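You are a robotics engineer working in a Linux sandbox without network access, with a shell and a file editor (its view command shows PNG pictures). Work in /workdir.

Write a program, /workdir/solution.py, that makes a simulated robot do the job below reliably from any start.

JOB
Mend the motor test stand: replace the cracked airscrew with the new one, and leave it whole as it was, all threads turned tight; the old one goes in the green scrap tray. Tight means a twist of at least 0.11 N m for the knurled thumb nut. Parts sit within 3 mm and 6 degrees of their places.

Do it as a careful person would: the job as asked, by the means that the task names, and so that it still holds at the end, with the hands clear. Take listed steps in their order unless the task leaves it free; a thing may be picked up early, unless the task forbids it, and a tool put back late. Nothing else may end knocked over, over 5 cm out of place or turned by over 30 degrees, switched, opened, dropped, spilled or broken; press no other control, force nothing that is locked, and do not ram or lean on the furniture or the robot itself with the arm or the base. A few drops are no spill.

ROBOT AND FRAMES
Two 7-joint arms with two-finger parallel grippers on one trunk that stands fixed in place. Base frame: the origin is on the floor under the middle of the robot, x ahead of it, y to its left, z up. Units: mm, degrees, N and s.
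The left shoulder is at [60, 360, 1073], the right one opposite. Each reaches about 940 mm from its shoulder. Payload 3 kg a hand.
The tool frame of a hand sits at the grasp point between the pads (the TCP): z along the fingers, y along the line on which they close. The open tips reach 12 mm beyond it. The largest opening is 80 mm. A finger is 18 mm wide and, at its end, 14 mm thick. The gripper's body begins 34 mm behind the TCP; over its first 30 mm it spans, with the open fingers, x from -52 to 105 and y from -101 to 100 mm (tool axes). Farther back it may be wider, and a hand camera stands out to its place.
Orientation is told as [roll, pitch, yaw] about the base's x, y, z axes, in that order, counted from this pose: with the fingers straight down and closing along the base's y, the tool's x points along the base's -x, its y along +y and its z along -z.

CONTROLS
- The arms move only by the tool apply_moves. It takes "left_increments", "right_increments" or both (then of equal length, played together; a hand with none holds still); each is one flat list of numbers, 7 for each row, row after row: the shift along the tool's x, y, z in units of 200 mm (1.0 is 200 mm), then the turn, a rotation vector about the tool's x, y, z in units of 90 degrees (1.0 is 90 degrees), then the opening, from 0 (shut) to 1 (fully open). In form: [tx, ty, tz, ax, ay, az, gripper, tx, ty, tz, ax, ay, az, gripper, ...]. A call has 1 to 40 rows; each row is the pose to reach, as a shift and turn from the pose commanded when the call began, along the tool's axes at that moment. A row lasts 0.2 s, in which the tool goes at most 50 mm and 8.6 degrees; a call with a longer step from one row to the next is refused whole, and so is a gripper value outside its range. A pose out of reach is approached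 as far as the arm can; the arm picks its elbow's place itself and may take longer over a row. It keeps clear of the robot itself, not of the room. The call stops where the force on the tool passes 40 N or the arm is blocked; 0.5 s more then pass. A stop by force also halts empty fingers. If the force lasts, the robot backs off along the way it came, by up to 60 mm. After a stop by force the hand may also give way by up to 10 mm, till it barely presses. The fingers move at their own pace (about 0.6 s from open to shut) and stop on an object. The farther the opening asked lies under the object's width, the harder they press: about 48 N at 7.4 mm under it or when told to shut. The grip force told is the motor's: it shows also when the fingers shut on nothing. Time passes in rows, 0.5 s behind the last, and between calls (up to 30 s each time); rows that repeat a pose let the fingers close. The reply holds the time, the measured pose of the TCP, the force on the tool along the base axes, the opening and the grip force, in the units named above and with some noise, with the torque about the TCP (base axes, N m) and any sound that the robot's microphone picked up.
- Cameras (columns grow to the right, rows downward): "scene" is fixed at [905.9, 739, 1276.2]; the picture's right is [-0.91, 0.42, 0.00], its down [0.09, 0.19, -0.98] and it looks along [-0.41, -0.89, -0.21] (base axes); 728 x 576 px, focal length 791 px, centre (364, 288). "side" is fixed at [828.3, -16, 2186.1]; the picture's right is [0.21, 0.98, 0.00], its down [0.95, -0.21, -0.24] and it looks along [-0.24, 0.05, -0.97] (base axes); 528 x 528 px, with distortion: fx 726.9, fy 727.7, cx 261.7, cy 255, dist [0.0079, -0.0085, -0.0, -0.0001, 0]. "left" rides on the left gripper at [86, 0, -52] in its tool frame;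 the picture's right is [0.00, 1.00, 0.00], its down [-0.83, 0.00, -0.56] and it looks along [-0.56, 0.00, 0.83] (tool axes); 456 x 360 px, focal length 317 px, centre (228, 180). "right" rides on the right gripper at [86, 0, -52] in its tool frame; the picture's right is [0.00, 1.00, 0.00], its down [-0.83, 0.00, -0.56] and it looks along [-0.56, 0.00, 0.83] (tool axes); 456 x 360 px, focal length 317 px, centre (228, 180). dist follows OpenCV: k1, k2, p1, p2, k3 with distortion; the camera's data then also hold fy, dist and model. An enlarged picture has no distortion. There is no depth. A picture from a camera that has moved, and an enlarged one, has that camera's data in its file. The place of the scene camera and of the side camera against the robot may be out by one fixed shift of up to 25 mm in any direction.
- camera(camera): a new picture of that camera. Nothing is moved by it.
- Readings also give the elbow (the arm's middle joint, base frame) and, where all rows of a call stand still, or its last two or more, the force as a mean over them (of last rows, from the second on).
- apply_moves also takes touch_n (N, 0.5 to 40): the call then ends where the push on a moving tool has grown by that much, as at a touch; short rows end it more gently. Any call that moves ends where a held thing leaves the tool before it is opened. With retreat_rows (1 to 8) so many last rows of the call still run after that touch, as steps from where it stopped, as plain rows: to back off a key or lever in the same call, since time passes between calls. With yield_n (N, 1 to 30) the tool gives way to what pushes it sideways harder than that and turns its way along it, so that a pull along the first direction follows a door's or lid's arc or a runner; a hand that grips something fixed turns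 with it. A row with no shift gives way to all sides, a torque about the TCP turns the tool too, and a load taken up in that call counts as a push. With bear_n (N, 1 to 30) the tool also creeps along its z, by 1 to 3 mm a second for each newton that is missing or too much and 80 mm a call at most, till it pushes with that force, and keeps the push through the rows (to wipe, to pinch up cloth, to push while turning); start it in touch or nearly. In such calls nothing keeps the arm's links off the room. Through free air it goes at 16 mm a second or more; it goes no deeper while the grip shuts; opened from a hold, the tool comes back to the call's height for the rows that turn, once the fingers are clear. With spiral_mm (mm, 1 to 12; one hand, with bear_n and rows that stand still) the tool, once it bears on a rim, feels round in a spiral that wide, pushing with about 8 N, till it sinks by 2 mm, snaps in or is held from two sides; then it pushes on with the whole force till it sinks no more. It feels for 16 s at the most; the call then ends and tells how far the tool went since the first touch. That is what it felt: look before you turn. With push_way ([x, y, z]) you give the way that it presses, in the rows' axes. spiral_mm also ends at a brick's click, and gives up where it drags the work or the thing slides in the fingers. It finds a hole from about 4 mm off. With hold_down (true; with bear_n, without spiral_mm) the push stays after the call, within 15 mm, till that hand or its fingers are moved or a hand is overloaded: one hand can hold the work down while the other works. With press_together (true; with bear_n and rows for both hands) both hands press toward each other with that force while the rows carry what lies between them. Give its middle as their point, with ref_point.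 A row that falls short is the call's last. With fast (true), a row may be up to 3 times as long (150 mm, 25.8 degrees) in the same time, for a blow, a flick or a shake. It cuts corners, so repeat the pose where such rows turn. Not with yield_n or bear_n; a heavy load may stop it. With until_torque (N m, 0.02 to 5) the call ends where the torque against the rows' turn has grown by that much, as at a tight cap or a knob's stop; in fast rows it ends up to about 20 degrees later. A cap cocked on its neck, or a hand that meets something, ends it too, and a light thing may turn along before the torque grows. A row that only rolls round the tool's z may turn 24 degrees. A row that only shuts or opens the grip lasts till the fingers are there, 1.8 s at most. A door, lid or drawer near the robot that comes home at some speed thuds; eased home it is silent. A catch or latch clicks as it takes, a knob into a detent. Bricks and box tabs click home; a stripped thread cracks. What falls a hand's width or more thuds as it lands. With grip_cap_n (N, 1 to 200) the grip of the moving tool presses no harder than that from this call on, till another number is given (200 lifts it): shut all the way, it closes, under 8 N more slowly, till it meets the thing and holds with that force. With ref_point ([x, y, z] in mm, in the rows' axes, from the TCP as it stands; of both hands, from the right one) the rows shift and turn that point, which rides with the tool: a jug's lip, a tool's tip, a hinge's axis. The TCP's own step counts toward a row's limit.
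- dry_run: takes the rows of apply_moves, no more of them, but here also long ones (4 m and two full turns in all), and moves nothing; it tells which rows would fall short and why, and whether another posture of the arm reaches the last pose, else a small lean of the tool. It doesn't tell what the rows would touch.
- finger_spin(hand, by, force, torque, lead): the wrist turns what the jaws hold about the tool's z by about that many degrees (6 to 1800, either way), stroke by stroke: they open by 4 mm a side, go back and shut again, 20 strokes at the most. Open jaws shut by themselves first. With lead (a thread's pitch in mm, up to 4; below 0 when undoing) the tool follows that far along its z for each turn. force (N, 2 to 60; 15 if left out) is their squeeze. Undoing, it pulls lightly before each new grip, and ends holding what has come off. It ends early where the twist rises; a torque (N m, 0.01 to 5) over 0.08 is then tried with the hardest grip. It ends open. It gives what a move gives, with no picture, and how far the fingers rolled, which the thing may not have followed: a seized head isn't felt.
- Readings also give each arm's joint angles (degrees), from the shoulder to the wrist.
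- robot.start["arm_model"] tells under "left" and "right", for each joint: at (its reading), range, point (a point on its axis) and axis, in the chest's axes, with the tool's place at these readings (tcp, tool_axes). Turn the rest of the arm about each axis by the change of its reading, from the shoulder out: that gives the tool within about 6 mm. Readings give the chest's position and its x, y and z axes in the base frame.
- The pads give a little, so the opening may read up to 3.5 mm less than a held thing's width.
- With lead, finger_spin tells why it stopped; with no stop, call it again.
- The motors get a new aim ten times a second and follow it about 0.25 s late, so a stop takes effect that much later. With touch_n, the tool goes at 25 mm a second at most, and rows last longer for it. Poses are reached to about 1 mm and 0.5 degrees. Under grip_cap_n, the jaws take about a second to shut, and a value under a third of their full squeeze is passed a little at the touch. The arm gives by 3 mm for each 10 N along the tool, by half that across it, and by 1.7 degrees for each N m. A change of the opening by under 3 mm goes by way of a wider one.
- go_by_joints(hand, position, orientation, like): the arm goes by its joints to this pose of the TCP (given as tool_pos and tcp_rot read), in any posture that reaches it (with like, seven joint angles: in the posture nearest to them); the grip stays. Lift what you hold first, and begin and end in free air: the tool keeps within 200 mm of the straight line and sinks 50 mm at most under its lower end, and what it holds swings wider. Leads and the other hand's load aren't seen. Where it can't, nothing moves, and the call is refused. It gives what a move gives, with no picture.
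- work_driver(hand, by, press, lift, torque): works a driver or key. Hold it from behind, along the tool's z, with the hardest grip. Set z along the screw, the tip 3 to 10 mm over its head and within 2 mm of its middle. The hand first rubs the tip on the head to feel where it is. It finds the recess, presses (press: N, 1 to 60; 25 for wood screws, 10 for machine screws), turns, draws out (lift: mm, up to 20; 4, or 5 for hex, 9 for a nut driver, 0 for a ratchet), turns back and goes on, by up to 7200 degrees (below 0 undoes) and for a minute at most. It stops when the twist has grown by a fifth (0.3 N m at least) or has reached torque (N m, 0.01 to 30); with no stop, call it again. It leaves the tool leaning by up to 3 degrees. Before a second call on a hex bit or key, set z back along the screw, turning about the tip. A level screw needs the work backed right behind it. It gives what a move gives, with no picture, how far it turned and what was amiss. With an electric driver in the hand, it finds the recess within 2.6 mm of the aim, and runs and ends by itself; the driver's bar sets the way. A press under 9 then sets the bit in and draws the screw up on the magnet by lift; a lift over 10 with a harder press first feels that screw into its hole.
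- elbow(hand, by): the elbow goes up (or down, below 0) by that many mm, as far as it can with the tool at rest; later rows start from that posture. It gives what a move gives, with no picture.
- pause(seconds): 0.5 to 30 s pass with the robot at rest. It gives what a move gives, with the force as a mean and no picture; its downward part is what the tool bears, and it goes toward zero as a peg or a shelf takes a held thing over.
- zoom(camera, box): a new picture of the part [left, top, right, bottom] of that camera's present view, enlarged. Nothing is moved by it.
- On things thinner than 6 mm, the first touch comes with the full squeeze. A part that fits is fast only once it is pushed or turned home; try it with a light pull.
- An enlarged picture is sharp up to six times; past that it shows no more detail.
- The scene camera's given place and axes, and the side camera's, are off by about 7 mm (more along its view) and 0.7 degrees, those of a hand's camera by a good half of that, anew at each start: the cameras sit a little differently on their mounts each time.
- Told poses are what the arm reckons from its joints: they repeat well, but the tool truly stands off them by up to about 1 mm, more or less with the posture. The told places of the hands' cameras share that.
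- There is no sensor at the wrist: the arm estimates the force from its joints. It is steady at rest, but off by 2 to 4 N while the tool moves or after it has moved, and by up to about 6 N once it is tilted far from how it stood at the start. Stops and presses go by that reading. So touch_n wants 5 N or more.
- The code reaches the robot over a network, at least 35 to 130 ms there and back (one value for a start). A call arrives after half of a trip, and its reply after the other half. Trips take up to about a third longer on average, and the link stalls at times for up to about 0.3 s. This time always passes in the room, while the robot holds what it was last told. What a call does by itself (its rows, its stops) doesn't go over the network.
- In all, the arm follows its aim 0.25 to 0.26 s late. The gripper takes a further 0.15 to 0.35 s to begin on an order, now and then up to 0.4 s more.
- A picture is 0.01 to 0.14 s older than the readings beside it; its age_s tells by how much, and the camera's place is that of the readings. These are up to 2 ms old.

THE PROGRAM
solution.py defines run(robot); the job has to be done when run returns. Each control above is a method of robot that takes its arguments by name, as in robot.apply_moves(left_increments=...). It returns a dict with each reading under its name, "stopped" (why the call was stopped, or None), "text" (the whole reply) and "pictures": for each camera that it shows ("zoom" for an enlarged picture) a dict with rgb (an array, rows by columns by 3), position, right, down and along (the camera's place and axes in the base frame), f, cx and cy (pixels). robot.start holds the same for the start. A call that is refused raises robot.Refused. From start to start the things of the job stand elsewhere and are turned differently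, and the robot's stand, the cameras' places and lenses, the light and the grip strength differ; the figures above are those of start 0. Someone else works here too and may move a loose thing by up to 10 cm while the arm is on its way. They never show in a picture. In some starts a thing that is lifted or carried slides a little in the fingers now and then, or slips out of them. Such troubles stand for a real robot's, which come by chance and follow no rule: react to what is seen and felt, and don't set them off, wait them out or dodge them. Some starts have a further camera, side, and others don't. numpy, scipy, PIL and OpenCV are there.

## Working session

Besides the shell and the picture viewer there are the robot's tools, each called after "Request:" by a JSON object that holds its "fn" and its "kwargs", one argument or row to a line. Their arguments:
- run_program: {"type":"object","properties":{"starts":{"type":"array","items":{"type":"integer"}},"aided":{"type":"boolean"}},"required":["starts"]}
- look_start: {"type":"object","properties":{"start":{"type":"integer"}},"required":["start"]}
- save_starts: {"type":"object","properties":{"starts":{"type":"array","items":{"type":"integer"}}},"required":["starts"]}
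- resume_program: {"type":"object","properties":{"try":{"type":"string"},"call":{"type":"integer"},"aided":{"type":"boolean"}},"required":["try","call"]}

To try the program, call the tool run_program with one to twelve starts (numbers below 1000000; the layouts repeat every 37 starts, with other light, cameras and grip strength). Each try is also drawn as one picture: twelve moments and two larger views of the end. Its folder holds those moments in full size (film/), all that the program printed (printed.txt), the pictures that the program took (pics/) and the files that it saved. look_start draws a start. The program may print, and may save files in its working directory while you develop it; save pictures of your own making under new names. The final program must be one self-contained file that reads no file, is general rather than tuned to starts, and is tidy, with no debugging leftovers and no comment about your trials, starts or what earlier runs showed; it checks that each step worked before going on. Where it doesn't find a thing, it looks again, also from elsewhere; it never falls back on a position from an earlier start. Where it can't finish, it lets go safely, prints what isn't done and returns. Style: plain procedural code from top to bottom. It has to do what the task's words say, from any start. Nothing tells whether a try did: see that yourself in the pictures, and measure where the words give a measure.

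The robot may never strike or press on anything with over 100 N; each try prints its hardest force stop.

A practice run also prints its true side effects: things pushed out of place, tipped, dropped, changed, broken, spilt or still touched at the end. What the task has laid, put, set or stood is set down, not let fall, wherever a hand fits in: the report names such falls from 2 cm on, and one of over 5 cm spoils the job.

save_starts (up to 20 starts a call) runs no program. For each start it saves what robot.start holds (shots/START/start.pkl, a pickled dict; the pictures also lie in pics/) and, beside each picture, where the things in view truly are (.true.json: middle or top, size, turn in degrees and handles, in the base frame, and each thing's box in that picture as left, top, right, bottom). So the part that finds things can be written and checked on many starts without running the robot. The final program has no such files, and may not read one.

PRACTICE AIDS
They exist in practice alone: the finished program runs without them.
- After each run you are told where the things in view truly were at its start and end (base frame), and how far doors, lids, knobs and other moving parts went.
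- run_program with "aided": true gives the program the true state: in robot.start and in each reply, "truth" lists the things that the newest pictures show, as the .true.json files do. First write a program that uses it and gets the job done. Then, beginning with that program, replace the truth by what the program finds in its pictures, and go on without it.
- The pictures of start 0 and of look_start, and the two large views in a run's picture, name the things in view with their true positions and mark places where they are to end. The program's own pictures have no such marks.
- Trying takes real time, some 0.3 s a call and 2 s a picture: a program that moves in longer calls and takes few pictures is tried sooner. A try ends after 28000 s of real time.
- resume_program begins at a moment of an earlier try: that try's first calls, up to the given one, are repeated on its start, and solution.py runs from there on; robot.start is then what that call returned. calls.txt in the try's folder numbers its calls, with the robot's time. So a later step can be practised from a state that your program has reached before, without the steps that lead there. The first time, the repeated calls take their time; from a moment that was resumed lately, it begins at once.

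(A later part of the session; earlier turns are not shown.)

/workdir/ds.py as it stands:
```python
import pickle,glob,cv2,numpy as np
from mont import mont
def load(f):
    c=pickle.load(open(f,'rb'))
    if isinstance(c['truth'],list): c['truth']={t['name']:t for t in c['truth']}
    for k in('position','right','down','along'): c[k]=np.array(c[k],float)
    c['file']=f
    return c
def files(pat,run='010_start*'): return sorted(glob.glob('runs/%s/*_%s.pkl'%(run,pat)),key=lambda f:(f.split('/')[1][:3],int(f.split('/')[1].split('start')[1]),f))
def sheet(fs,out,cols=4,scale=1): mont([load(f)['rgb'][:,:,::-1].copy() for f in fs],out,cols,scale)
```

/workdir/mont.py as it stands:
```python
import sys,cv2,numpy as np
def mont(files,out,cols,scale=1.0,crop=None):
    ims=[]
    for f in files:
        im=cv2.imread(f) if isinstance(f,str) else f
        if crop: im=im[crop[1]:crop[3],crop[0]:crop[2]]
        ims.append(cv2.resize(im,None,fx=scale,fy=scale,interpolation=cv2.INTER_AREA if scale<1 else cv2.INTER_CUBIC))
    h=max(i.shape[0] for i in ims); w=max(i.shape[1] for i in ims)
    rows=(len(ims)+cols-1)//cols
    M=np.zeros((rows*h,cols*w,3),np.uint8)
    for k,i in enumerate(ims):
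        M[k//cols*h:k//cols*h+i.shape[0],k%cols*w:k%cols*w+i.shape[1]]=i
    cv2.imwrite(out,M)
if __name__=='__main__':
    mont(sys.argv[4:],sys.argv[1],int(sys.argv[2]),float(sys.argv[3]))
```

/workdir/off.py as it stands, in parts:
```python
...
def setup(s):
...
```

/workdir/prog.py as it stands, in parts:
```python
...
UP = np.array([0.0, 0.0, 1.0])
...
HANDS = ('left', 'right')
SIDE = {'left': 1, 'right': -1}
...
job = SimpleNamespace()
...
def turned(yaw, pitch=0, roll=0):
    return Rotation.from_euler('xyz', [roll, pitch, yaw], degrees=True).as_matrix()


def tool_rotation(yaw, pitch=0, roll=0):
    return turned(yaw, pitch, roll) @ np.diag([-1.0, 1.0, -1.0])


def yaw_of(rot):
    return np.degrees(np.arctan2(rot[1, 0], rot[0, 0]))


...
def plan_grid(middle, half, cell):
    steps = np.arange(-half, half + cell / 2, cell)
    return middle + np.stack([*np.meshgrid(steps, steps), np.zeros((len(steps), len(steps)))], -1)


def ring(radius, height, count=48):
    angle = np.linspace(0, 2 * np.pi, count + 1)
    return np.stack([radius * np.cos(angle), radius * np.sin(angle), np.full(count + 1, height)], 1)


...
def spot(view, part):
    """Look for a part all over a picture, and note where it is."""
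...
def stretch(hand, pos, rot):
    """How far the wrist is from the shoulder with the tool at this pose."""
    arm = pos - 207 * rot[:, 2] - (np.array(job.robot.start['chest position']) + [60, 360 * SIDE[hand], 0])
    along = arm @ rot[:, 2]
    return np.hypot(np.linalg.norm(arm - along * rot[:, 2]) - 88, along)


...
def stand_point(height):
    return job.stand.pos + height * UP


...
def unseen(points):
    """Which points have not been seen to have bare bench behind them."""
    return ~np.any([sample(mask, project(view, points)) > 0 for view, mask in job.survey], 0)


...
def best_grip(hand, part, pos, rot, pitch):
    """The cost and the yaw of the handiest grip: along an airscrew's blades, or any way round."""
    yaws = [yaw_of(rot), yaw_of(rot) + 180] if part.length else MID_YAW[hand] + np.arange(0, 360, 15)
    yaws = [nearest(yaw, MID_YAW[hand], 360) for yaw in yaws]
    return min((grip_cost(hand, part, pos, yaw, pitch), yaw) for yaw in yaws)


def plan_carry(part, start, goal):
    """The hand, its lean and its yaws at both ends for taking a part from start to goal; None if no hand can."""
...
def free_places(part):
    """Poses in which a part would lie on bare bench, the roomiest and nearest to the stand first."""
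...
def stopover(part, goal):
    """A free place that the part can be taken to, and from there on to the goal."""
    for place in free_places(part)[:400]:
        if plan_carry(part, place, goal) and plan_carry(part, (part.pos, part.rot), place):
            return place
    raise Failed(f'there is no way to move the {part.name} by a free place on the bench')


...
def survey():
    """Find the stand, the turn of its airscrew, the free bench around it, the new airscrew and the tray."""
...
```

```bash
cd /workdir && sed -n 330,680p prog.py
```

```text
def confirm(view, part):
    """Measure a part closely where it is thought to be; False if it is not there."""
    pos, rot, score = fit_part(view, part, part.pos, part.rot, 6, 10)
    if score < part.least_score or not (part.length or colour_share(view, part, pos, rot) > 0.5):
        return False
    for level in (job.bench, job.bench + part.seat):
        if abs(pos[2] - level) < 3:
            pos = on_level(view, unit(pos + part.height / 2 * UP - view.eye), level + part.height / 2)
            pos = at_height(pos, level)
    part.pos, part.rot = pos, rot
    return True


def bare_bench(view):
    """The plain, evenly coloured area of a picture that surrounds the stand."""
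    logs = np.log(cv2.GaussianBlur(view.rgb, (0, 0), 1) + 20)
    detail = np.abs(logs - cv2.GaussianBlur(logs, (0, 0), 3)).max(2)
    labels = ndimage.label(cv2.erode((detail < 0.022).astype(np.uint8), np.ones((5, 5))))[0]
    around = project(view, job.stand.pos + np.concatenate([ring(radius, 0) for radius in (80, 100, 120, 140)]))
    votes = np.bincount(ndimage.map_coordinates(labels, around.T[::-1], order=0), minlength=2)
    area = labels == 1 + votes[1:].argmax()
    hue = logs - logs.mean(2, keepdims=True)
    area &= np.abs(hue - np.median(hue[area], 0)).max(2) < 0.09
    return cv2.dilate(area.astype(np.uint8), np.ones((7, 7)))


# ---------------------------------------------------------------- moving

def pose(hand):
    roll, pitch, yaw = job.reply[hand + '_tcp_rot']
    return np.array(job.reply[hand + '_tool_pos'], float), tool_rotation(yaw, pitch, roll)


def tcp(hand):
    return pose(hand)[0]


def wrist_yaw(hand):
    return nearest(job.reply[hand + '_tcp_rot'][2], MID_YAW[hand], 360)


def stretch(hand, pos, rot):
    """How far the wrist is from the shoulder with the tool at this pose."""
    arm = pos - 207 * rot[:, 2] - (np.array(job.robot.start['chest position']) + [60, 360 * SIDE[hand], 0])
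    along = arm @ rot[:, 2]
    return np.hypot(np.linalg.norm(arm - along * rot[:, 2]) - 88, along)


def in_reach(hand, pos, rot):
    """The position, drawn toward the shoulder as far as the arm needs."""
    inward = unit(np.array([60, 360 * SIDE[hand], pos[2]]) - pos)
    for distance in range(0, 400, 2):
        if stretch(hand, pos + distance * inward, rot) <= REACH:
            break
    return pos + distance * inward


def order(hand, control, **arguments):
    """Make one call to the robot; tell why it stopped, and raise Slipped if it lost what it held."""
    job.reply = getattr(job.robot, control)(**arguments)
    job.heard += job.reply['text']
    stop, arm = job.reply['stopped'] or '', job.arms[hand]
    if arm.held and 'left the tool' in stop:
        job.reply = job.robot.pause(seconds=1)
    if arm.held and job.reply[hand + '_opening'] < arm.held.width - 6:
        part, arm.held = arm.held, None
        part.pos, part.known = at_height(tcp(hand), job.bench), False
        raise Slipped(part.name)
    return stop


def send_rows(hand, motions, **options):
    rows = [float(value) for motion in motions for value in (*motion, job.arms[hand].opening / 80)]
    return order(hand, 'apply_moves', **{hand + '_increments': rows}, **options)


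def stay(hand, **options):
    return send_rows(hand, np.zeros((4, 6)), **options)


def set_fingers(hand, opening, **options):
    job.arms[hand].opening = opening
    stay(hand, **options)


def move(hand, pos, yaw=None, pitch=None, step=35, **options):
    """Go in a straight line, step mm a row; tell why the arm stopped, if it did."""
    arm = job.arms[hand]
    arm.yaw, arm.pitch = arm.yaw if yaw is None else yaw, arm.pitch if pitch is None else pitch
    while True:
        start, rot = pose(hand)
        angles = np.array([wrist_yaw(hand), job.reply[hand + '_tcp_rot'][1]])
        swing = [arm.yaw, arm.pitch] - angles
        count = int(max(np.linalg.norm(pos - start) / step, np.linalg.norm(swing) / 7.5)) + 1
        shares = np.arange(1, min(count, 20) + 1) / count
        motions = [np.append(share * (pos - start) @ rot / 200,
                             Rotation.from_matrix(rot.T @ tool_rotation(*angles + share * swing)).as_rotvec(True) / 90)
                   for share in np.append(shares, shares[-1])]
        stop = send_rows(hand, motions, **options)
        if stop or count <= 20:
            return stop


def go(hand, pos, yaw=None, pitch=None, step=35, within=4):
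    """Move through free air, and make sure of getting there."""
    for _ in range(3):
        stop = move(hand, pos, yaw, pitch, step)
        if stop and 'left the tool' not in stop:
            raise Failed(f'the {hand} arm was stopped: {stop}')
        if np.linalg.norm(tcp(hand) - pos) < within:
            return
    if np.linalg.norm(tcp(hand) - pos) > 4:
        raise Failed(f'the {hand} arm does not get to {pos.round()}')


def rise(hand):
    """Go straight up until the fingers and their load clear the stand."""
    pos, rot = pose(hand)
    if pos[2] < job.clear_height - 2:
        go(hand, in_reach(hand, at_height(pos, job.clear_height), rot), step=20)


def travel(hand, pos, yaw, pitch=0):
    """Go to a pose over the top of the stand, with the other hand out of the way."""
    for other in HANDS:
        if other != hand and not job.arms[other].resting:
            rest(other)
    arm = job.arms[hand]
    arm.resting = False
    if apart(pos, tcp(hand)) > 12 or abs(yaw - arm.yaw) > 10 or pitch != arm.pitch:
        rise(hand)
        go(hand, in_reach(hand, at_height(pos, max(pos[2], job.clear_height)), tool_rotation(yaw, pitch)), yaw, pitch)
    if np.linalg.norm(pos - tcp(hand)) > 1.5 or yaw != arm.yaw:
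        go(hand, pos, yaw, pitch, step=25)


def rest(hand):
    rise(hand)
    go(hand, np.array([430, 430 * SIDE[hand], job.clear_height + 70]), 0, 0)
    job.arms[hand].resting = True


def view_from_above(hand, target, yaw, height):
    """A picture with the target in its middle, as far as the arm reaches."""
    rot = tool_rotation(yaw)
    travel(hand, in_reach(hand, target + rot[:, 0] * (0.68 * (height + 52) - 86) + height * UP, rot), yaw)
    return take_view(hand)


# ---------------------------------------------------------------- choosing grips and places

def stand_point(height):
    return job.stand.pos + height * UP


def on_shaft(pos):
    return apart(pos, job.stand.pos) < 6 and pos[2] > job.bench + AIRSCREW_SEAT - 6


def collides(points, part, margin):
    """Which points lie in or under a known thing other than this part."""
    hit = np.zeros(points.shape[:-1], bool)
    for thing in job.things + [job.stand, job.motor]:
        if thing is not part and thing.known:
            along = np.clip((points - thing.pos) @ thing.rot[:, 0], -thing.length, thing.length)
            gap = apart(points, thing.pos + along[..., None] * thing.rot[:, 0]) - thing.radius
            hit |= (gap < margin) & (points[..., 2] < thing.pos[2] + thing.height + 2)
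    return hit


def unseen(points):
    """Which points have not been seen to have bare bench behind them."""
    return ~np.any([sample(mask, project(view, points)) > 0 for view, mask in job.survey], 0)


def grip_point(pos, pitch):
    return pos + (GRIP_HEIGHT + abs(pitch) / 10) * UP


def grip_cost(hand, part, pos, yaw, pitch):
    """How awkward it is to hold a part at this place with this turn of the hand; infinite if it cannot be done."""
    point, rot = grip_point(pos, pitch), tool_rotation(yaw, pitch)
    if abs(yaw - MID_YAW[hand]) > YAW_RANGE or stretch(hand, pos + HOVER * UP, rot) > REACH:
        return np.inf
    cost = abs(yaw - MID_YAW[hand]) / 1000 + abs(pitch) / 50
    if on_shaft(pos):
        return cost
    body = point + HAND_BODY @ rot.T
    tips = np.array([(x, side * (part.width / 2 + y), 10) for x in (-9, 9) for y in (8, 23) for side in (-1, 1)])
    tips = point + tips @ rot.T
    if collides(body, part, 7).any():
        return np.inf
    return cost + unseen(body).mean() + collides(body, part, 25).mean() + (unseen(tips) | collides(tips, part, 3)).mean()


def best_grip(hand, part, pos, rot, pitch):
    """The cost and the yaw of the handiest grip: along an airscrew's blades, or any way round."""
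    yaws = [yaw_of(rot), yaw_of(rot) + 180] if part.length else MID_YAW[hand] + np.arange(0, 360, 15)
    yaws = [nearest(yaw, MID_YAW[hand], 360) for yaw in yaws]
    return min((grip_cost(hand, part, pos, yaw, pitch), yaw) for yaw in yaws)


def plan_carry(part, start, goal):
    """The hand, its lean and its yaws at both ends for taking a part from start to goal; None if no hand can."""
    best = SimpleNamespace(cost=np.inf)
    for hand, pitch in itertools.product(HANDS, [0] if on_shaft(goal[0]) else [0, 8, 14, 19, 24]):
        (first, pick_yaw), (second, put_yaw) = (best_grip(hand, part, *end, pitch) for end in (start, goal))
        cost = first + second + (0 if hand == job.main_hand else 0.5)
        if cost < best.cost:
            best = SimpleNamespace(cost=cost, hand=hand, pitch=pitch, pick_yaw=pick_yaw, put_yaw=put_yaw)
    return best if best.cost < np.inf else None


def free_places(part):
    """Poses in which a part would lie on bare bench, the roomiest and nearest to the stand first."""
    spots = plan_grid(job.stand.pos, 210, 10).reshape(-1, 3)
    around = spots[:, None] + np.concatenate([ring(radius, 0, 16) for radius in (35, 50, 65)])
    cost = (unseen(around) | collides(around, part, 0)).mean(1) + apart(spots, job.stand.pos) / 400
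    if not part.length:
        cost += np.maximum(0, 80 - SIDE[job.main_hand] * (spots[:, 1] - job.stand.pos[1])) / 150
    cover = np.concatenate([ring(radius, 0, 8) + [x, 0, 0] for radius in (8, part.radius + 6)
                            for x in np.unique(np.linspace(-part.length, part.length, 9))])
    places = []
    for yaw in range(0, 180, 15) if part.length else [0]:
        points = spots[:, None] + cover @ turned(yaw).T
        free = ~(unseen(points) | collides(points, part, 5)).any(1)
        places += [(price, pos, turned(yaw)) for price, pos in zip(cost[free], spots[free])]
    return [place[1:] for place in sorted(places, key=lambda place: place[0])]


def stopover(part, goal):
    """A free place that the part can be taken to, and from there on to the goal."""
    for place in free_places(part)[:400]:
        if plan_carry(part, place, goal) and plan_carry(part, (part.pos, part.rot), place):
            return place
    raise Failed(f'there is no way to move the {part.name} by a free place on the bench')


# ---------------------------------------------------------------- finding

def calibrate_camera(hand):
    """Find where the camera sits on the hand from the fingers in its pictures."""
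    arm, places = job.arms[hand], []
    for opening in (58, 44, 30, 51, 37, 64):
        set_fingers(hand, opening)
        view, (pos, rot) = take_view(hand), pose(hand)
        outline = finger_outline(job.reply[hand + '_opening'])
        seen, _, score = fit(view, lambda eye: outline, pos, rot, [shift(way) for way in view.axes * [[11], [11], [22]]])
        place = arm.camera + (pos - seen) @ rot
        agreeing = [other for other in places if np.linalg.norm(other - place) < 1]
        if agreeing and score > 0.3:
            arm.camera = np.mean(agreeing + [place], 0)
            return
        places.append(place)
    raise Failed(f'the {hand} camera does not show its fingers clearly')


def glimpse_spinner():
    """Look over the space ahead until the spinner shows; return its rough position."""
    for hand, x, y in [('left', 520, 110), ('right', 520, -200), ('left', 520, 380), ('left', 660, 150)]:
        travel(hand, np.array([x, y, job.clear_height]), 0)
        calibrate_once(hand)
        view, best = take_view(hand), (0.45, None)
        for way, distance in patches(view, job.spinner):
            if 120 < distance < 600:
                guess = view.eye + distance * way - 17 * UP
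                pos, rot, score = fit_part(view, job.spinner, guess, np.eye(3), 6, 0.25 * distance)
                if score > best[0] and colour_share(view, job.spinner, pos, rot) > 0.7:
                    best = (score, pos)
        if best[1] is not None:
            return best[1]
    raise Failed('the test stand is not to be seen')


def measure_stand():
    """Fix the motor's axis and the bench's height from views of the spinner from all round."""
    pos = glimpse_spinner()
    job.clear_height = pos[2] + job.spinner.height + 45
    job.main_hand = hand = min(HANDS, key=lambda h: stretch(h, pos, tool_rotation(0)) - 60 * SIDE[h])
    calibrate_once(hand)
    weights, pull, views = [], [], []
    for turn, across, deep in [(90, 12, 25), (0, 6, 10), (-90, 6, 10), (45, 6, 10), (-45, 6, 10), (135, 6, 10)]:
        yaw = MID_YAW[hand] + turn
        travel(hand, in_reach(hand, at_height(pos, job.clear_height), tool_rotation(yaw)), yaw)
        view = take_view(hand)
        seen, _, score = fit_part(view, job.spinner, pos, np.eye(3), across, deep)
        if score > 0.45:
            pos, way = seen, unit(seen + 17 * UP - view.eye)
            job.clear_height = pos[2] + job.spinner.height + 34
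            weights.append(np.eye(3) - 0.9 * np.outer(way, way))
            pull.append(weights[-1] @ seen)
            views.append(view)
        if len(views) == 3:
            job.spinner.pos = np.linalg.solve(sum(weights), sum(pull))
            job.bench = job.spinner.pos[2] - SPINNER_SEAT
            job.stand.pos = job.motor.pos = at_height(job.spinner.pos, job.bench)
            return views
    raise Failed('the spinner cannot be measured')


def calibrate_once(hand):
    if not job.arms[hand].calibrated:
        calibrate_camera(hand)
        job.arms[hand].calibrated = True


def survey():
    """Find the stand, the turn of its airscrew, the free bench around it, the new airscrew and the tray."""
    views = measure_stand()
    seat = stand_point(AIRSCREW_SEAT)
    fits = [fit(view, airscrew_outline, seat, turned(yaw), [twist(16 * UP)])
            for view in views for yaw in range(0, 180, 30)]
    _, rot, score = max(fits, key=lambda result: result[2])
    if score < 0.25:
        raise Failed('the cracked airscrew is not to be seen on the stand')
    job.blade_yaw = yaw_of(rot)
    job.old.pos, job.old.rot, job.nut.pos = seat, rot, stand_point(NUT_SEAT)
    job.old.known = job.nut.known = job.spinner.known = job.stand.known = job.motor.known = True
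    job.new.pos = job.tray.pos = job.stand.pos
    for hand, y, yaw in [('left', 130, -100), ('left', 60, 0), ('right', -140, 0)]:
        view_from_above(hand, job.stand.pos + [0, y, 0], yaw, 280)
        calibrate_once(hand)
        views.append(take_view(hand))
    job.survey = [(view, bare_bench(view)) for view in views]
    for thing in (job.new, job.tray):
        spot(views[-1], thing)
        find(thing)


def find(part):
    """Unless its place is known, look for a part from several sides around where it last was."""
    if part.known:
        return
    centre = at_height(part.pos, job.bench)
    for offset in [(0, 0, 0), (0, -170, 0), (0, 170, 0), (150, 0, 0)]:
        hand = min(HANDS, key=lambda h: stretch(h, centre + offset, tool_rotation(0)) + 60 * job.arms[h].resting)
        for yaw in (0, -110 * SIDE[hand], 70 * SIDE[hand], -200 * SIDE[hand]):
            if spot(view_from_above(hand, centre + offset, yaw, 220), part):
                return
    raise Failed(f'the {part.name} is not to be found')


# ---------------------------------------------------------------- picking up and setting down

def hover(hand, part, yaw, pitch=0):
    """Look at a part from just above; True if it lies where it was thought to be."""
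    aim = part.pos
    travel(hand, aim + HOVER * UP, yaw, pitch)
    view = take_view(hand)
    if confirm(view, part):
        return np.linalg.norm(part.pos - aim) < 4
```

```bash
cd /workdir && sed -n 680,1100p prog.py; cat dev.py; cat off.py
```

```text
        return np.linalg.norm(part.pos - aim) < 4
    part.decoys.append(aim)
    spot(view, part)
    return False


def reach_down(hand, part, point, yaw):
    """Lower the open fingers round a part; False if they meet something."""
    set_fingers(hand, part.width + (9 if collides(point[None], part, 0)[0] and not on_shaft(point) else 18))
    go(hand, point + 30 * UP, yaw, step=20, within=1)
    stop = move(hand, point, step=5, touch_n=10)
    return not stop or tcp(hand)[2] < point[2] + 2


def pick(part, plan):
    """Grip a part and lift it off its seat; False if it has to be looked at again."""
    hand = plan.hand
    if not hover(hand, part, plan.pick_yaw, plan.pitch):
        return False
    yaw = nearest(yaw_of(part.rot), plan.pick_yaw, 180) if part.length else plan.pick_yaw
    if reach_down(hand, part, grip_point(part.pos, plan.pitch), yaw):
        set_fingers(hand, 0, grip_cap_n=40)
        if abs(job.reply[hand + '_opening'] - part.width) < 3:
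            lift(hand, part)
            return True
        set_fingers(hand, part.width + 12)
    go(hand, part.pos + HOVER * UP, step=15)
    return False


def lift(hand, part):
    job.arms[hand].held, part.known, part.decoys = part, False, []
    move(hand, tcp(hand) + 26 * UP, step=5, grip_cap_n=40)
    if part is job.spinner:
        job.clear_height = job.bench + NUT_SEAT + job.nut.height + 28


def let_go(hand, opening):
    arm = job.arms[hand]
    part, arm.held = arm.held, None
    part.pos, part.known = tcp(hand) - grip_point(np.zeros(3), arm.pitch), True
    part.rot = turned(arm.yaw) if part.length else np.eye(3)
    set_fingers(hand, part.width + opening)
    go(hand, part.pos + HOVER * UP, step=15)


def held_airscrew(hand):
    """Where the airscrew sits in the fingers: its offset from where it was gripped, and its turn."""
    arm = job.arms[hand]
    expected = tcp(hand) - grip_point(np.zeros(3), arm.pitch)
    rot = turned(wrist_yaw(hand))
    freedoms = [shift(4 * rot[:, 0]), shift(2 * rot[:, 1]), shift(6 * UP), twist(14 * UP)]
    pos, seen, score = fit(take_view(hand), airscrew_outline, expected, rot, freedoms)
    if score < 0.3:
        return np.zeros(3), 0
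    return pos - expected, yaw_of(seen @ rot.T)


def set_down(hand, pos, yaw, opening=16):
    """Lower the held part until it bears at pos, and let go; False, still holding it, if it meets something else."""
    arm = job.arms[hand]
    point = grip_point(pos, arm.pitch)
    travel(hand, point + 36 * UP, yaw, arm.pitch)
    if arm.held.length:
        go(hand, point + 30 * UP, yaw - held_airscrew(hand)[1])
    stop = move(hand, point + 10 * UP, step=4, touch_n=6) or move(hand, point - 8 * UP, step=2, touch_n=5)
    if not stop or tcp(hand)[2] > point[2] + 9:
        go(hand, point + 40 * UP, step=10)
        return False
    part = arm.held
    let_go(hand, opening)
    part.pos = at_height(part.pos, pos[2])
    return True


def set_aside(hand, places):
    """Stand the held part on the first of these places that the hand can serve and that proves free."""
    arm, tried = job.arms[hand], []
    for pos, rot in places:
        cost, yaw = best_grip(hand, arm.held, pos, rot, arm.pitch)
        if cost < np.inf and all(apart(pos, other) > 40 for other in tried) and len(tried) < 4:
            if set_down(hand, pos, yaw):
                return
            tried.append(pos)
    raise Failed(f'there is no room to set the {arm.held.name} down')


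def fetch(part, goal):
    """Pick a part up so that it can go to the goal, passing it over by way of the bench where no hand reaches both."""
    for _ in range(12):
        find(part)
        plan = plan_carry(part, (part.pos, part.rot), goal)
        if plan:
            if pick(part, plan):
                return plan
            continue
        place = stopover(part, goal)
        plan = plan_carry(part, (part.pos, part.rot), place)
        if pick(part, plan):
            set_aside(plan.hand, [place] + free_places(part))
    raise Failed(f'the {part.name} cannot be picked up')


def slide_on(hand, part, yaw, force):
    """Lower the held part over the shaft and push it as far as it goes; False if it does not go on."""
    seat = grip_point(stand_point(part.seat), 0)
    travel(hand, at_height(seat, job.clear_height), yaw)
    for _ in range(3):
        point = seat
        if part.length:
            go(hand, at_height(seat, job.clear_height), job.arms[hand].yaw - held_airscrew(hand)[1] - (job.arms[hand].yaw - yaw))
            point = seat - held_airscrew(hand)[0]
        go(hand, at_height(point, job.clear_height - 4), step=5, within=0.6)
        move(hand, point - 5 * UP, step=2, touch_n=6)
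        for _ in range(2):
            stop = stay(hand, bear_n=force, spiral_mm=3.5)
            if 'sank' in stop and tcp(hand)[2] < point[2] + part.play:
                return True
        go(hand, at_height(tcp(hand), job.clear_height), step=5)
    return False


def turn_nut(hand, by, force, torque):
    """One run of finger strokes on the nut; tell why it stopped."""
    arm = job.arms[hand]
    arm.held = None
    stop = order(hand, 'finger_spin', **dict(by=by, force=force, torque=torque, lead=np.sign(by) * THREAD_PITCH))
    arm.yaw, arm.opening = wrist_yaw(hand), 0 if 'come off' in stop else job.nut.width + 14
    return stop


# ---------------------------------------------------------------- the steps

def take_off_spinner():
    spinner = job.spinner
    find(spinner)
    if not on_shaft(spinner.pos):
        return True
    places = free_places(spinner)
    hand = fetch(spinner, places[0]).hand
    set_aside(hand, places)
    return True


def take_off_nut():
    nut, hand = job.nut, job.main_hand
    find(nut)
    if not on_shaft(nut.pos):
        return True
    if not hover(hand, nut, MID_YAW[hand]):
        return False
    point = grip_point(at_height(job.stand.pos, max(nut.pos[2], job.bench + NUT_SEAT)), 0)
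    if not reach_down(hand, nut, point, MID_YAW[hand]):
        return False
    stay(hand, grip_cap_n=200)
    for by, force in [(-360, 30)] + [(-1080, 15)] * 4:
        if 'come off' in turn_nut(hand, by, force, 0.4):
            lift(hand, nut)
            set_aside(hand, free_places(nut))
            return True
        go(hand, at_height(point, tcp(hand)[2]), within=1)
    return False


def scrap_old_airscrew():
    old, tray = job.old, job.tray
    find(tray)
    plan = fetch(old, (tray.pos + TRAY_FLOOR * UP, tray.rot))
    hand = plan.hand
    for _ in range(4):
        floor = tray.pos + TRAY_FLOOR * UP
        cost, yaw = best_grip(hand, old, floor, tray.rot, plan.pitch)
        if cost == np.inf:
            break
        rot = tool_rotation(yaw, plan.pitch)
        back = 0 if plan.pitch else 55
        travel(hand, in_reach(hand, floor + back * rot[:, 0] + 25 * rot[:, 1] + 180 * UP, rot), yaw, plan.pitch)
        if not spot(take_view(hand), tray):
            break
        if apart(tray.pos, floor) < 10:
            yaw = nearest(yaw_of(tray.rot), yaw, 180)
            if set_down(hand, tray.pos + TRAY_FLOOR * UP, yaw, opening=8):
                return confirm(take_view(hand), old) and lies_in_tray(old)
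    set_aside(hand, free_places(old))
    return False


def lies_in_tray(part):
    tips = (part.pos + np.outer([-89, 89], part.rot[:, 0]) - job.tray.pos) @ job.tray.rot
    return (np.abs(tips) < [108, 34, 10]).all()


def fit_new_airscrew():
    new = job.new
    plan = fetch(new, (stand_point(new.seat), turned(job.blade_yaw)))
    hand = plan.hand
    if not slide_on(hand, new, plan.put_yaw, 10):
        set_aside(hand, free_places(new))
        return False
    error = nearest(wrist_yaw(hand) + held_airscrew(hand)[1] - job.blade_yaw, 0, 180)
    if abs(error) > 1.5:
        move(hand, tcp(hand) + 2 * UP, wrist_yaw(hand) - error, step=1)
        move(hand, tcp(hand) - 5 * UP, step=1, touch_n=5)
    let_go(hand, 16)
    new.pos, new.rot = stand_point(new.seat), turned(job.blade_yaw)
    return is_seated(hand, new) and abs(nearest(yaw_of(new.rot) - job.blade_yaw, 0, 180)) < 3.5


def is_seated(hand, part):
    """Look at a part on the shaft from above: is it down on its seat?"""
    go(hand, stand_point(part.seat + HOVER))
    view = take_view(hand)
    part.pos = stand_point(part.seat + 1)
    freedoms = [shift(7 * UP), shift(1.5 * view.axes[0])] + ([twist(8 * UP)] if part.length else [])
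    part.pos, part.rot, score = fit(view, part.outline, part.pos, part.rot, freedoms)
    part.known = score > 0.8 * part.least_score
    return part.known and abs(part.pos[2] - job.bench - part.seat) < 1.8


def fit_nut():
    nut, hand = job.nut, job.main_hand
    find(nut)
    if on_shaft(nut.pos):
        if not hover(hand, nut, MID_YAW[hand]):
            return False
        if not reach_down(hand, nut, grip_point(at_height(job.stand.pos, nut.pos[2] + 2.5), 0), MID_YAW[hand]):
            return False
    else:
        plan = fetch(nut, (stand_point(nut.seat), np.eye(3)))
        hand = plan.hand
        if not slide_on(hand, nut, plan.put_yaw, 8):
            set_aside(hand, free_places(nut))
            return False
    stay(hand, grip_cap_n=200)
    for _ in range(5):
        stop = turn_nut(hand, 900, 15, TIGHT)
        if stop:
            break
        go(hand, grip_point(stand_point(nut.seat + 3), 0), step=5, within=1)
    nut.rot = np.eye(3)
    return is_seated(hand, nut) and 'torque asked for' in stop


def fit_spinner():
    spinner = job.spinner
    plan = fetch(spinner, (stand_point(spinner.seat), np.eye(3)))
    job.heard = ''
    if not slide_on(plan.hand, spinner, plan.put_yaw, 14):
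        set_aside(plan.hand, free_places(spinner))
        return False
    job.clear_height = job.bench + SPINNER_SEAT + spinner.height + 34
    let_go(plan.hand, 18)
    return is_seated(plan.hand, spinner) and 'snap' in job.heard


def persist(step):
    """Do a step until its own check passes, picking up again whatever slips."""
    for _ in range(6):
        try:
            if step():
                return
        except Slipped as slip:
            print(f'The {slip} slipped from the fingers.')
    raise Failed('it did not work in six goes')


def withdraw():
    """Set down whatever is still held and take both hands away."""
    for hand in HANDS:
        try:
            if job.arms[hand].held:
                set_aside(hand, free_places(job.arms[hand].held))
        except (Failed, Slipped, job.robot.Refused) as trouble:
            print(f'The {hand} hand could not set its load down: {trouble}')
        try:
            if not job.arms[hand].resting:
                rest(hand)
        except (Failed, Slipped, job.robot.Refused) as trouble:
            print(f'The {hand} hand could not withdraw: {trouble}')


def thing(name, **facts):
    """Seen from above, a thing covers radius around a line that runs length either way along its x."""
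    return SimpleNamespace(**{**dict(name=name, length=0, pos=None, rot=np.eye(3), known=False, decoys=[]), **facts})


def begin(robot):
    job.robot, job.reply, job.heard, job.clear_height = robot, robot.start, '', 1200.0
    job.arms = {hand: SimpleNamespace(yaw=wrist_yaw(hand), pitch=0, opening=80, held=None, resting=False,
                                      camera=CAMERA_PLACE, calibrated=False) for hand in HANDS}
    airscrew = dict(outline=airscrew_outline, guesses=airscrew_guesses, least_score=0.42,
                    radius=14, length=76, height=11, width=18, seat=AIRSCREW_SEAT, play=5)
    job.old, job.new = thing('cracked airscrew', **airscrew), thing('new airscrew', **airscrew)
    job.spinner = thing('spinner', outline=spinner_outline, guesses=round_guesses, colour=is_red, least_score=0.42,
                        radius=14, height=37, width=27, seat=SPINNER_SEAT, play=7)
    job.nut = thing('thumb nut', outline=nut_outline, guesses=round_guesses, colour=is_brass, least_score=0.33,
                    radius=10, height=14, width=18.7, seat=NUT_SEAT, play=14)
    job.tray = thing('scrap tray', outline=tray_outline, guesses=tray_guesses, least_score=0.15,
                     radius=42, length=72, height=25)
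    job.stand, job.motor = thing('stand', radius=40, height=59), thing('motor', radius=21, height=SHAFT_TOP)
    job.things = [job.old, job.new, job.spinner, job.nut, job.tray]


def run(robot):
    begin(robot)
    steps = [('find the stand, the new airscrew and the tray', lambda: survey() or True),
             ('take the spinner off', take_off_spinner),
             ('take the thumb nut off', take_off_nut),
             ('lay the cracked airscrew in the scrap tray', scrap_old_airscrew),
             ('fit the new airscrew', fit_new_airscrew),
             ('screw the thumb nut tight', fit_nut),
             ('push the spinner on', fit_spinner)]
    try:
        while steps:
            persist(steps[0][1])
            steps.pop(0)
        print('The stand is mended.')
    except (Failed, robot.Refused) as trouble:
        print(f'Stopped: {trouble}. Not done: ' + '; '.join(name for name, _ in steps) + '.')
    withdraw()


# ================= development logging (not part of the final program)
import pickle as _pk, traceback as _tb, time as _tm
_log = open('log.txt', 'w', buffering=1)
_n = [0]
np.set_printoptions(suppress=True, precision=1, linewidth=200)
def _say(*a): print(*a, file=_log)
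def _desc(a):
    if isinstance(a, SimpleNamespace):
        if hasattr(a, 'name'): return a.name
        if hasattr(a, 'rgb'): return 'view%d' % getattr(a, 'n', -1)
        return str({k: (round(float(v), 2) if not isinstance(v, str) else v) for k, v in vars(a).items()})
    if isinstance(a, np.ndarray): return str(a) if a.ndim == 1 else 'R(%.1f,%.2f)' % (yaw_of(a), a[2, 2])
    if isinstance(a, (tuple, list)): return '(' + ','.join(_desc(x) for x in a[:3]) + ')'
    if isinstance(a, float): return '%.2f' % a
    return getattr(a, '__name__', str(a))
def _wrap(name, before=False):
    f = globals()[name]
    def g(*a, **k):
        if before: _say('>>', name, *map(_desc, a))
        r = f(*a, **k)
        parts = [x for x in a if isinstance(x, SimpleNamespace) and hasattr(x, 'name')]
        _say('  <', name, *([] if before else map(_desc, a)), '->', _desc(r), *['@%s %s' % (_desc(p.pos), _desc(p.rot)) for p in parts if p.pos is not None and name != 'fit_part'])
        return r
    g.__name__ = name
    globals()[name] = g
for _f in 'fit_part colour_share spot confirm held_airscrew is_seated stopover calibrate_camera'.split(): _wrap(_f)
for _f in 'pick set_down slide_on fetch take_off_spinner take_off_nut scrap_old_airscrew fit_new_airscrew fit_nut fit_spinner'.split(): _wrap(_f, True)
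_order = order
def order(hand, control, **k):
    try: return _order(hand, control, **k)
    finally:
        r = job.reply
        extra = [l[:130] for l in r['text'].split('\n') if not l.startswith(('left', 'right', 't:', 'chest', 'stops so'))]
        held = job.arms[hand].held
        tr = [(t['centre'], t['yaw'], t['tilt']) for t in r.get('truth', []) if held and held.name in t['name']]
        _say('    ', hand[0], r['t'], r[hand + '_tool_pos'], r[hand + '_tcp_rot'], 'F', r[hand + '_contact_force'], 'o', r[hand + '_opening'], 'g', r[hand + '_grip_force'],
             {a: b for a, b in k.items() if 'incr' not in a} or '', extra or '', tr or '')
_take = take_view
def take_view(hand):
    v = _take(hand); _n[0] += 1; v.n = _n[0]
    d = dict(vars(v)); d.pop('edges'); d['rgb'] = v.rgb.round().astype(np.uint8); d['pose'] = pose(hand); d['hand'] = hand; d['opening'] = job.reply[hand + '_opening']
    d['bench'] = getattr(job, 'bench', None); d['stand'] = job.stand.pos
    _pk.dump(d, open('view%03d.pkl' % v.n, 'wb')); _say('   view', v.n, hand)
    return v
_run = run
def run(robot):
    t = _tm.time()
    try: _run(robot)
    except Exception: print(_tb.format_exc()[-900:])
    _say('END', job.stand.pos, getattr(job, 'blade_yaw', None), {h: job.arms[h].camera for h in HANDS})
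    print('t', job.reply['t'], 'real', round(_tm.time() - t), 'views', _n[0])
import pickle,time,numpy as np,cv2
from ds import *
import prog as P
from prog import *
np.set_printoptions(suppress=True,precision=1,linewidth=200)
FM=pickle.load(open('v/fm.pkl','rb'))
def st(c): return int(c['file'].split('start')[1].split('/')[0])
def mk(c):
    p,R=c['pose']; rgb=cv2.GaussianBlur(c['rgb'].astype(np.float32),(0,0),1)
    return SimpleNamespace(rgb=rgb,edges=edge_map(rgb),eye=p+R@(CAMERA_PLACE+FM[st(c),c['hand']]),axes=CAMERA_AXES@R.T,f=c['f'],centre=np.array([c['cx'],c['cy']])-.5)
def setup(s):
    begin(SimpleNamespace(start=pickle.load(open('shots/0/start.pkl','rb'))))
    cs=[load(files(p,'010_start%d'%s)[0]) for p in ('over','cal','overR')]
    X,Y=cs[0]['truth']['spinner']['centre'][:2]
    job.bench=868.; job.stand.pos=np.array([X,Y,868.]); job.stand.known=True; job.motor.pos=job.stand.pos; job.motor.known=True; job.main_hand='left'; job.blade_yaw=-65
    job.survey=[(mk(c),bare_bench(mk(c))) for c in cs]
    job.old.pos=stand_point(98); job.old.rot=turned(-65); job.old.known=True
    job.spinner.pos=stand_point(111); job.nut.pos=stand_point(109)
    return cs
if __name__=='__main__':
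  for s in (0,1,2,3,5,6,8,9,10,11):
    cs=setup(s); o=job.stand.pos; v=job.survey[-1][0]; t=time.time()
    print(s,o,spot(v,job.new),job.new.pos-o,spot(v,job.tray),job.tray.pos-o,round(yaw_of(job.tray.rot)),np.array(cs[-1]['truth']['scrap tray']['centre'])-o)
    for part in (job.spinner,job.nut):
        for k,pl in enumerate(free_places(part)):
            g=best_grip('left',part,*pl,0)
            if g[0]<np.inf: break
        print('   ',part.name,k,pl[0]-o,np.round(g,2)); part.pos=pl[0]; part.known=True
    for part,goal in ((job.old,(job.tray.pos+4*UP,job.tray.rot)),(job.new,(stand_point(98),turned(-65)))):
        pl=plan_carry(part,(part.pos,part.rot),goal)
        if not pl:
            so=stopover(part,goal); print('    via',so[0]-o,round(yaw_of(so[1])),plan_carry(part,(part.pos,part.rot),so)); pl=plan_carry(part,so,goal)
        print('   ',part.name,pl); part.pos,part.rot=goal
    print('    time',time.time()-t)
```

```bash
cd /workdir && cat > o2.py <<'E'
from off import *
from mont import mont
for s in (8,):
    cs=setup(s); o=job.stand.pos; v=job.survey[-1][0]
    print(s,o,spot(v,job.new),job.new.pos-o,spot(v,job.tray),job.tray.pos-o,round(yaw_of(job.tray.rot)))
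    for part in (job.spinner,job.nut):
        for k,pl in enumerate(free_places(part)):
            g=best_grip('left',part,*pl,0)
            if g[0]<np.inf: break
        print('   ',part.name,k,pl[0]-o,np.round(g,2)); part.pos=pl[0]; part.known=True
    goal=(job.tray.pos+4*UP,job.tray.rot)
    for h in HANDS:
        for p in (0,8,14,19,24): print(h,p,best_grip(h,job.old,*goal,p),best_grip(h,job.old,job.old.pos,job.old.rot,p))
    fp=free_places(job.old); print(len(fp))
    for pl in fp[:400:10]: print(pl[0]-o,round(yaw_of(pl[1])),plan_carry(job.old,pl,goal),plan_carry(job.old,(job.old.pos,job.old.rot),pl))
    g=plan_grid(o,300,2); u=unseen(g); cv2.imwrite('v/un.png',cv2.resize((~u).astype(np.uint8)*255,None,fx=2,fy=2))
E
python3 o2.py
```

```text
8 [760. 155. 868.] True [ -12.8 -137.5   24.3] True [  91.  -217.6    0. ] -178
    spinner 5 [-10. 130.   0.] [   0.6 -110. ]
    thumb nut 15 [-90. 110.   0.] [  0.3 -35. ]
left 0 (inf, np.float64(-178.49999998509887)) (np.float64(0.0), np.float64(-65.0))
left 8 (inf, np.float64(-178.49999998509887)) (np.float64(0.16), np.float64(-65.0))
left 14 (inf, np.float64(-178.49999998509887)) (np.float64(0.28), np.float64(-65.0))
left 19 (inf, np.float64(-178.49999998509887)) (inf, np.float64(-245.0))
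left 24 (inf, np.float64(-178.49999998509887)) (inf, np.float64(-245.0))
right 0 (inf, np.float64(1.5000000149011328)) (inf, np.float64(-65.0))
right 8 (inf, np.float64(1.5000000149011328)) (inf, np.float64(-65.0))
right 14 (inf, np.float64(1.5000000149011328)) (inf, np.float64(-65.0))
right 19 (np.float64(2.0912560975758767), np.float64(181.50000001490116)) (inf, np.float64(-65.0))
right 24 (np.float64(2.240036585380755), np.float64(181.50000001490116)) (inf, np.float64(-65.0))
69
[-100.  -30.    0.] 75 None None
[-100.  -20.    0.] 75 None None
[-90.  30.   0.] 60 None None
[-90.  40.   0.] 60 None None
[-110.  -10.    0.] 105 None None
[-80.   0.   0.] 105 None None
[-120.  -20.    0.] 90 None None
```

View /workdir/v/un.png

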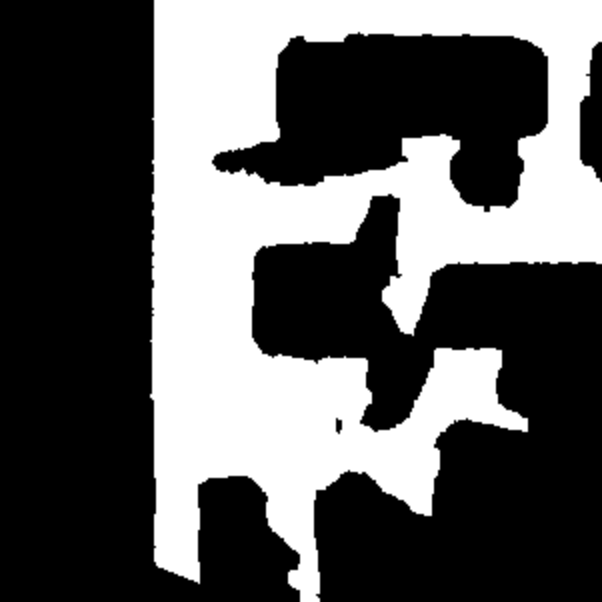

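```bash
cd /workdir && ls runs | tail -30; ls shots/8 shots/8/pics
```

```text
003_start0
004_start0
005_start0
006_start0
007_start0
008_start0
009_start0
009_start15
009_start8
010_start0
010_start1
010_start10
010_start11
010_start2
010_start3
010_start4
010_start5
010_start6
010_start7
010_start8
010_start9
shots/8:
pics
start.pkl

shots/8/pics:
000_left.json
000_left.png
000_left.true.json
000_right.json
000_right.png
000_right.true.json
000_scene.json
000_scene.png
000_scene.true.json
000_side.json
000_side.png
000_side.true.json
```

```bash
cd /workdir && python3 - <<'E'
import re
s=open('prog.py').read()
s=s.replace("""    cover = np.concatenate([ring(radius, 0, 8) + [x, 0, 0] for radius in (8, part.radius + 6)""","""    cover = np.concatenate([ring(radius, 0, 8) + [x, 0, 0] for radius in (8, part.radius + 2)""")
open('prog.py','w').write(s)
E
cat > o3.py <<'E'
from off import *
import json,glob
def truth(s):
    T={}
    for f in glob.glob('shots/%d/pics/*.true.json'%s):
        d=json.load(open(f)); d=d if isinstance(d,list) else d.get('things',d)
        for t in d: T[t['name']]=t
    return T
cs=setup(8); o8=job.stand.pos.copy(); U=P.unseen
for s in range(37):
    T=truth(s)
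    o=np.array(T['spinner']['centre'][:2]+[868.]); P.unseen=lambda p:U(p-o+o8)
    job.stand.pos=job.motor.pos=o; job.old.pos=stand_point(98); job.old.rot=turned(-65)
    job.new.pos=o+[-10,-135,17]; job.new.rot=np.eye(3); job.new.known=True
    job.tray.pos=np.array(T['scrap tray']['centre'][:2]+[868.]); job.tray.rot=turned(T['scrap tray']['yaw']); job.tray.known=True
    job.spinner.known=job.nut.known=False
    job.main_hand=min(HANDS, key=lambda h: stretch(h, stand_point(111), tool_rotation(0)) - 60 * SIDE[h])
    out=[s,o[:2],(job.tray.pos-o)[:2],round(yaw_of(job.tray.rot)),job.main_hand[0]]
    for part in (job.spinner,job.nut):
        for k,pl in enumerate(free_places(part)):
            g=best_grip(job.main_hand,part,*pl,0)
            if g[0]<np.inf: break
        part.pos=pl[0]; part.known=True
    f=lambda pl:'%s p%d %d>%d c%.1f'%(pl.hand[0],pl.pitch,pl.pick_yaw,pl.put_yaw,pl.cost)
    t=time.time()
    for part,goal in ((job.old,(job.tray.pos+4*UP,job.tray.rot)),(job.new,(stand_point(98),turned(-65)))):
        pl=plan_carry(part,(part.pos,part.rot),goal)
        if not pl:
            try: so=stopover(part,goal)
            except Failed: out.append('FAILED'); continue
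            out+=['[',f(plan_carry(part,(part.pos,part.rot),so)),(so[0]-o)[:2],round(yaw_of(so[1])),']']; pl=plan_carry(part,so,goal)
        out.append(f(pl)+' |'); part.pos,part.rot=goal
    print(*out,round(time.time()-t,1))
E
python3 o3.py
```

```text
0 [610. 155.] [  87. -233.] -90 l l p0 -65>-90 c1.4 | l p0 0>-65 c0.9 | 0.0Traceback (most recent call last):
  File "/workdir/o3.py", line 15, in <module>
    job.tray.pos=np.array(T['scrap tray']['centre'][:2]+[868.]); job.tray.rot=turned(T['scrap tray']['yaw']); job.tray.known=True
                          ~^^^^^^^^^^^^^^
KeyError: 'scrap tray'
```

```bash
cd /workdir && python3 - <<'E'
s=open('o3.py').read()
s=s.replace("    T=truth(s)\n","    T=truth(s)\n    if 'scrap tray' not in T or 'spinner' not in T: print(s,'no truth',[k for k in ('scrap tray','spinner') if k not in T], T.get('spinner',{}).get('centre')); continue\n")
s=s.replace("turned(T['scrap tray']['yaw'])","turned(T['scrap tray']['yaw']+(90 if T['scrap tray']['size'][0]<T['scrap tray']['size'][1] else 0))")
open('o3.py','w').write(s)
E
python3 -c "
import json,glob
for f in glob.glob('shots/0/pics/*.true.json'):
    d=json.load(open(f)); d=d if isinstance(d,list) else d.get('things',d)
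    print([t for t in d if 'tray' in t['name']])
"; python3 o3.py
```

```text
[{'name': 'green scrap tray', 'top': [697.0, -78.0, 872.0], 'size': [68.0, 208.0], 'yaw': -90.0}, {'name': 'scrap tray', 'centre': [697.0, -78.0, 880.0], 'size': [75.0, 215.0, 25.0], 'yaw': -90.0, 'tilt': 0, 'foot_top_z': [868.0, 893.0], 'box': [184, 307, 250, 437]}]
[{'name': 'green scrap tray', 'top': [697.0, -78.0, 872.0], 'size': [68.0, 208.0], 'yaw': -90.0}, {'name': 'scrap tray', 'centre': [697.0, -78.0, 880.0], 'size': [75.0, 215.0, 25.0], 'yaw': -90.0, 'tilt': 0, 'foot_top_z': [868.0, 893.0], 'box': [117, 425, 321, 504]}]
[{'name': 'green scrap tray', 'top': [697.0, -78.0, 872.0], 'size': [68.0, 208.0], 'yaw': -90.0}, {'name': 'scrap tray', 'centre': [697.0, -78.0, 880.0], 'size': [75.0, 215.0, 25.0], 'yaw': -90.0, 'tilt': 0, 'foot_top_z': [868.0, 893.0], 'box': [260, 35, 338, 194]}]
[{'name': 'green scrap tray', 'top': [697.0, -78.0, 872.0], 'size': [68.0, 208.0], 'yaw': -90.0}, {'name': 'scrap tray', 'centre': [697.0, -78.0, 880.0], 'size': [75.0, 215.0, 25.0], 'yaw': -90.0, 'tilt': 0, 'foot_top_z': [868.0, 893.0], 'box': [0, 87, 26, 160]}]
0 [610. 155.] [  87. -233.] 0 l l p0 -65>0 c1.7 | l p0 0>-65 c0.9 | 0.0
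1 no truth ['scrap tray'] [710.0, 55.0, 998.0]
2 [710.  55.] [  32. -223.] 0 l r p0 115>0 c2.1 | l p0 0>-65 c0.9 | 0.0
3 [610. 105.] [  20. -207.] 1 l l p0 -65>1 c1.5 | l p0 0>-65 c0.9 | 0.0
4 [610.  55.] [  96. -224.] 9 l r p0 115>9 c2.2 | l p0 0>-65 c0.9 | 0.0
5 [660.   5.] [ -18. -237.] -5 l r p0 115>-5 c2.1 | l p0 0>-65 c0.9 | 0.0
6 [710. 205.] [  -5. -246.] -3 l l p0 -65>-3 c1.5 | l p0 0>-65 c0.9 | 0.0
7 [710. 105.] [   0. -251.] 5 l l p14 -65>-175 c2.1 | l p0 0>-65 c0.9 | 0.0
8 no truth ['scrap tray'] [760.0, 155.0, 998.0]
9 [710. 155.] [  20. -223.] -7 l l p8 -65>-187 c2.0 | l p0 0>-65 c0.9 | 0.0
10 no truth ['scrap tray'] [760.0, 155.0, 998.0]
11 no truth ['scrap tray'] [760.0, 105.0, 998.0]
12 [610. 205.] [ -48. -221.] -177 l l p0 -65>2 c1.3 | l p0 0>-65 c0.9 | 0.0
13 no truth ['scrap tray'] [610.0, 205.0, 998.0]
14 no truth ['scrap tray'] [710.0, 105.0, 998.0]
15 no truth ['scrap tray'] [760.0, 55.0, 998.0]
16 [660. 155.] [ -19. -231.] -1 l l p0 -65>-1 c1.4 | l p0 0>-65 c0.9 | 0.0
17 no truth ['scrap tray'] [710.0, 55.0, 998.0]
18 [760. 105.] [ -11. -227.] -14 l [ l p8 -65>-105 c0.7 [-100.  -50.] 75 ] l p19 -105>-194 c2.5 | [ l p8 -180>-105 c1.6 [-90. -60.] 75 ] l p0 -105>-65 c0.4 | 6.0
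19 no truth ['scrap tray'] [760.0, 55.0, 998.0]
20 [660.   5.] [ -12. -224.] 2 l r p0 115>2 c2.0 | l p0 0>-65 c0.9 | 0.0
21 no truth ['scrap tray'] [710.0, 55.0, 998.0]
22 no truth ['scrap tray'] [760.0, 105.0, 998.0]
23 [660. 105.] [ -21. -229.] -166 l l p0 -65>14 c1.4 | l p0 0>-65 c0.9 | 0.0
24 no truth ['scrap tray'] [710.0, 55.0, 998.0]
25 no truth ['scrap tray'] [760.0, 105.0, 998.0]
26 [660. 155.] [  79. -241.] -4 l l p8 -65>-184 c2.0 | l p0 0>-65 c0.9 | 0.0
27 [660. 155.] [ -23. -229.] -15 l l p0 -65>-15 c1.5 | l p0 0>-65 c0.9 | 0.0
28 no truth ['scrap tray'] [710.0, 55.0, 998.0]
29 no truth ['scrap tray'] [760.0, 55.0, 998.0]
30 no truth ['scrap tray'] [660.0, 55.0, 998.0]
31 no truth ['scrap tray'] [710.0, 205.0, 998.0]
32 no truth ['scrap tray'] [710.0, 5.0, 998.0]
33 [660. 105.] [  39. -236.] -7 l l p8 -65>-187 c2.0 | l p0 0>-65 c0.9 | 0.0
34 [710.   5.] [ -42. -226.] 167 l r p0 115>167 c1.9 | r p0 0>115 c1.5 | 0.0
35 [660. 105.] [ -23. -251.] 4 l l p0 -65>4 c1.4 | l p0 0>-65 c0.9 | 0.0
36 no truth ['scrap tray'] [760.0, 55.0, 998.0]
```

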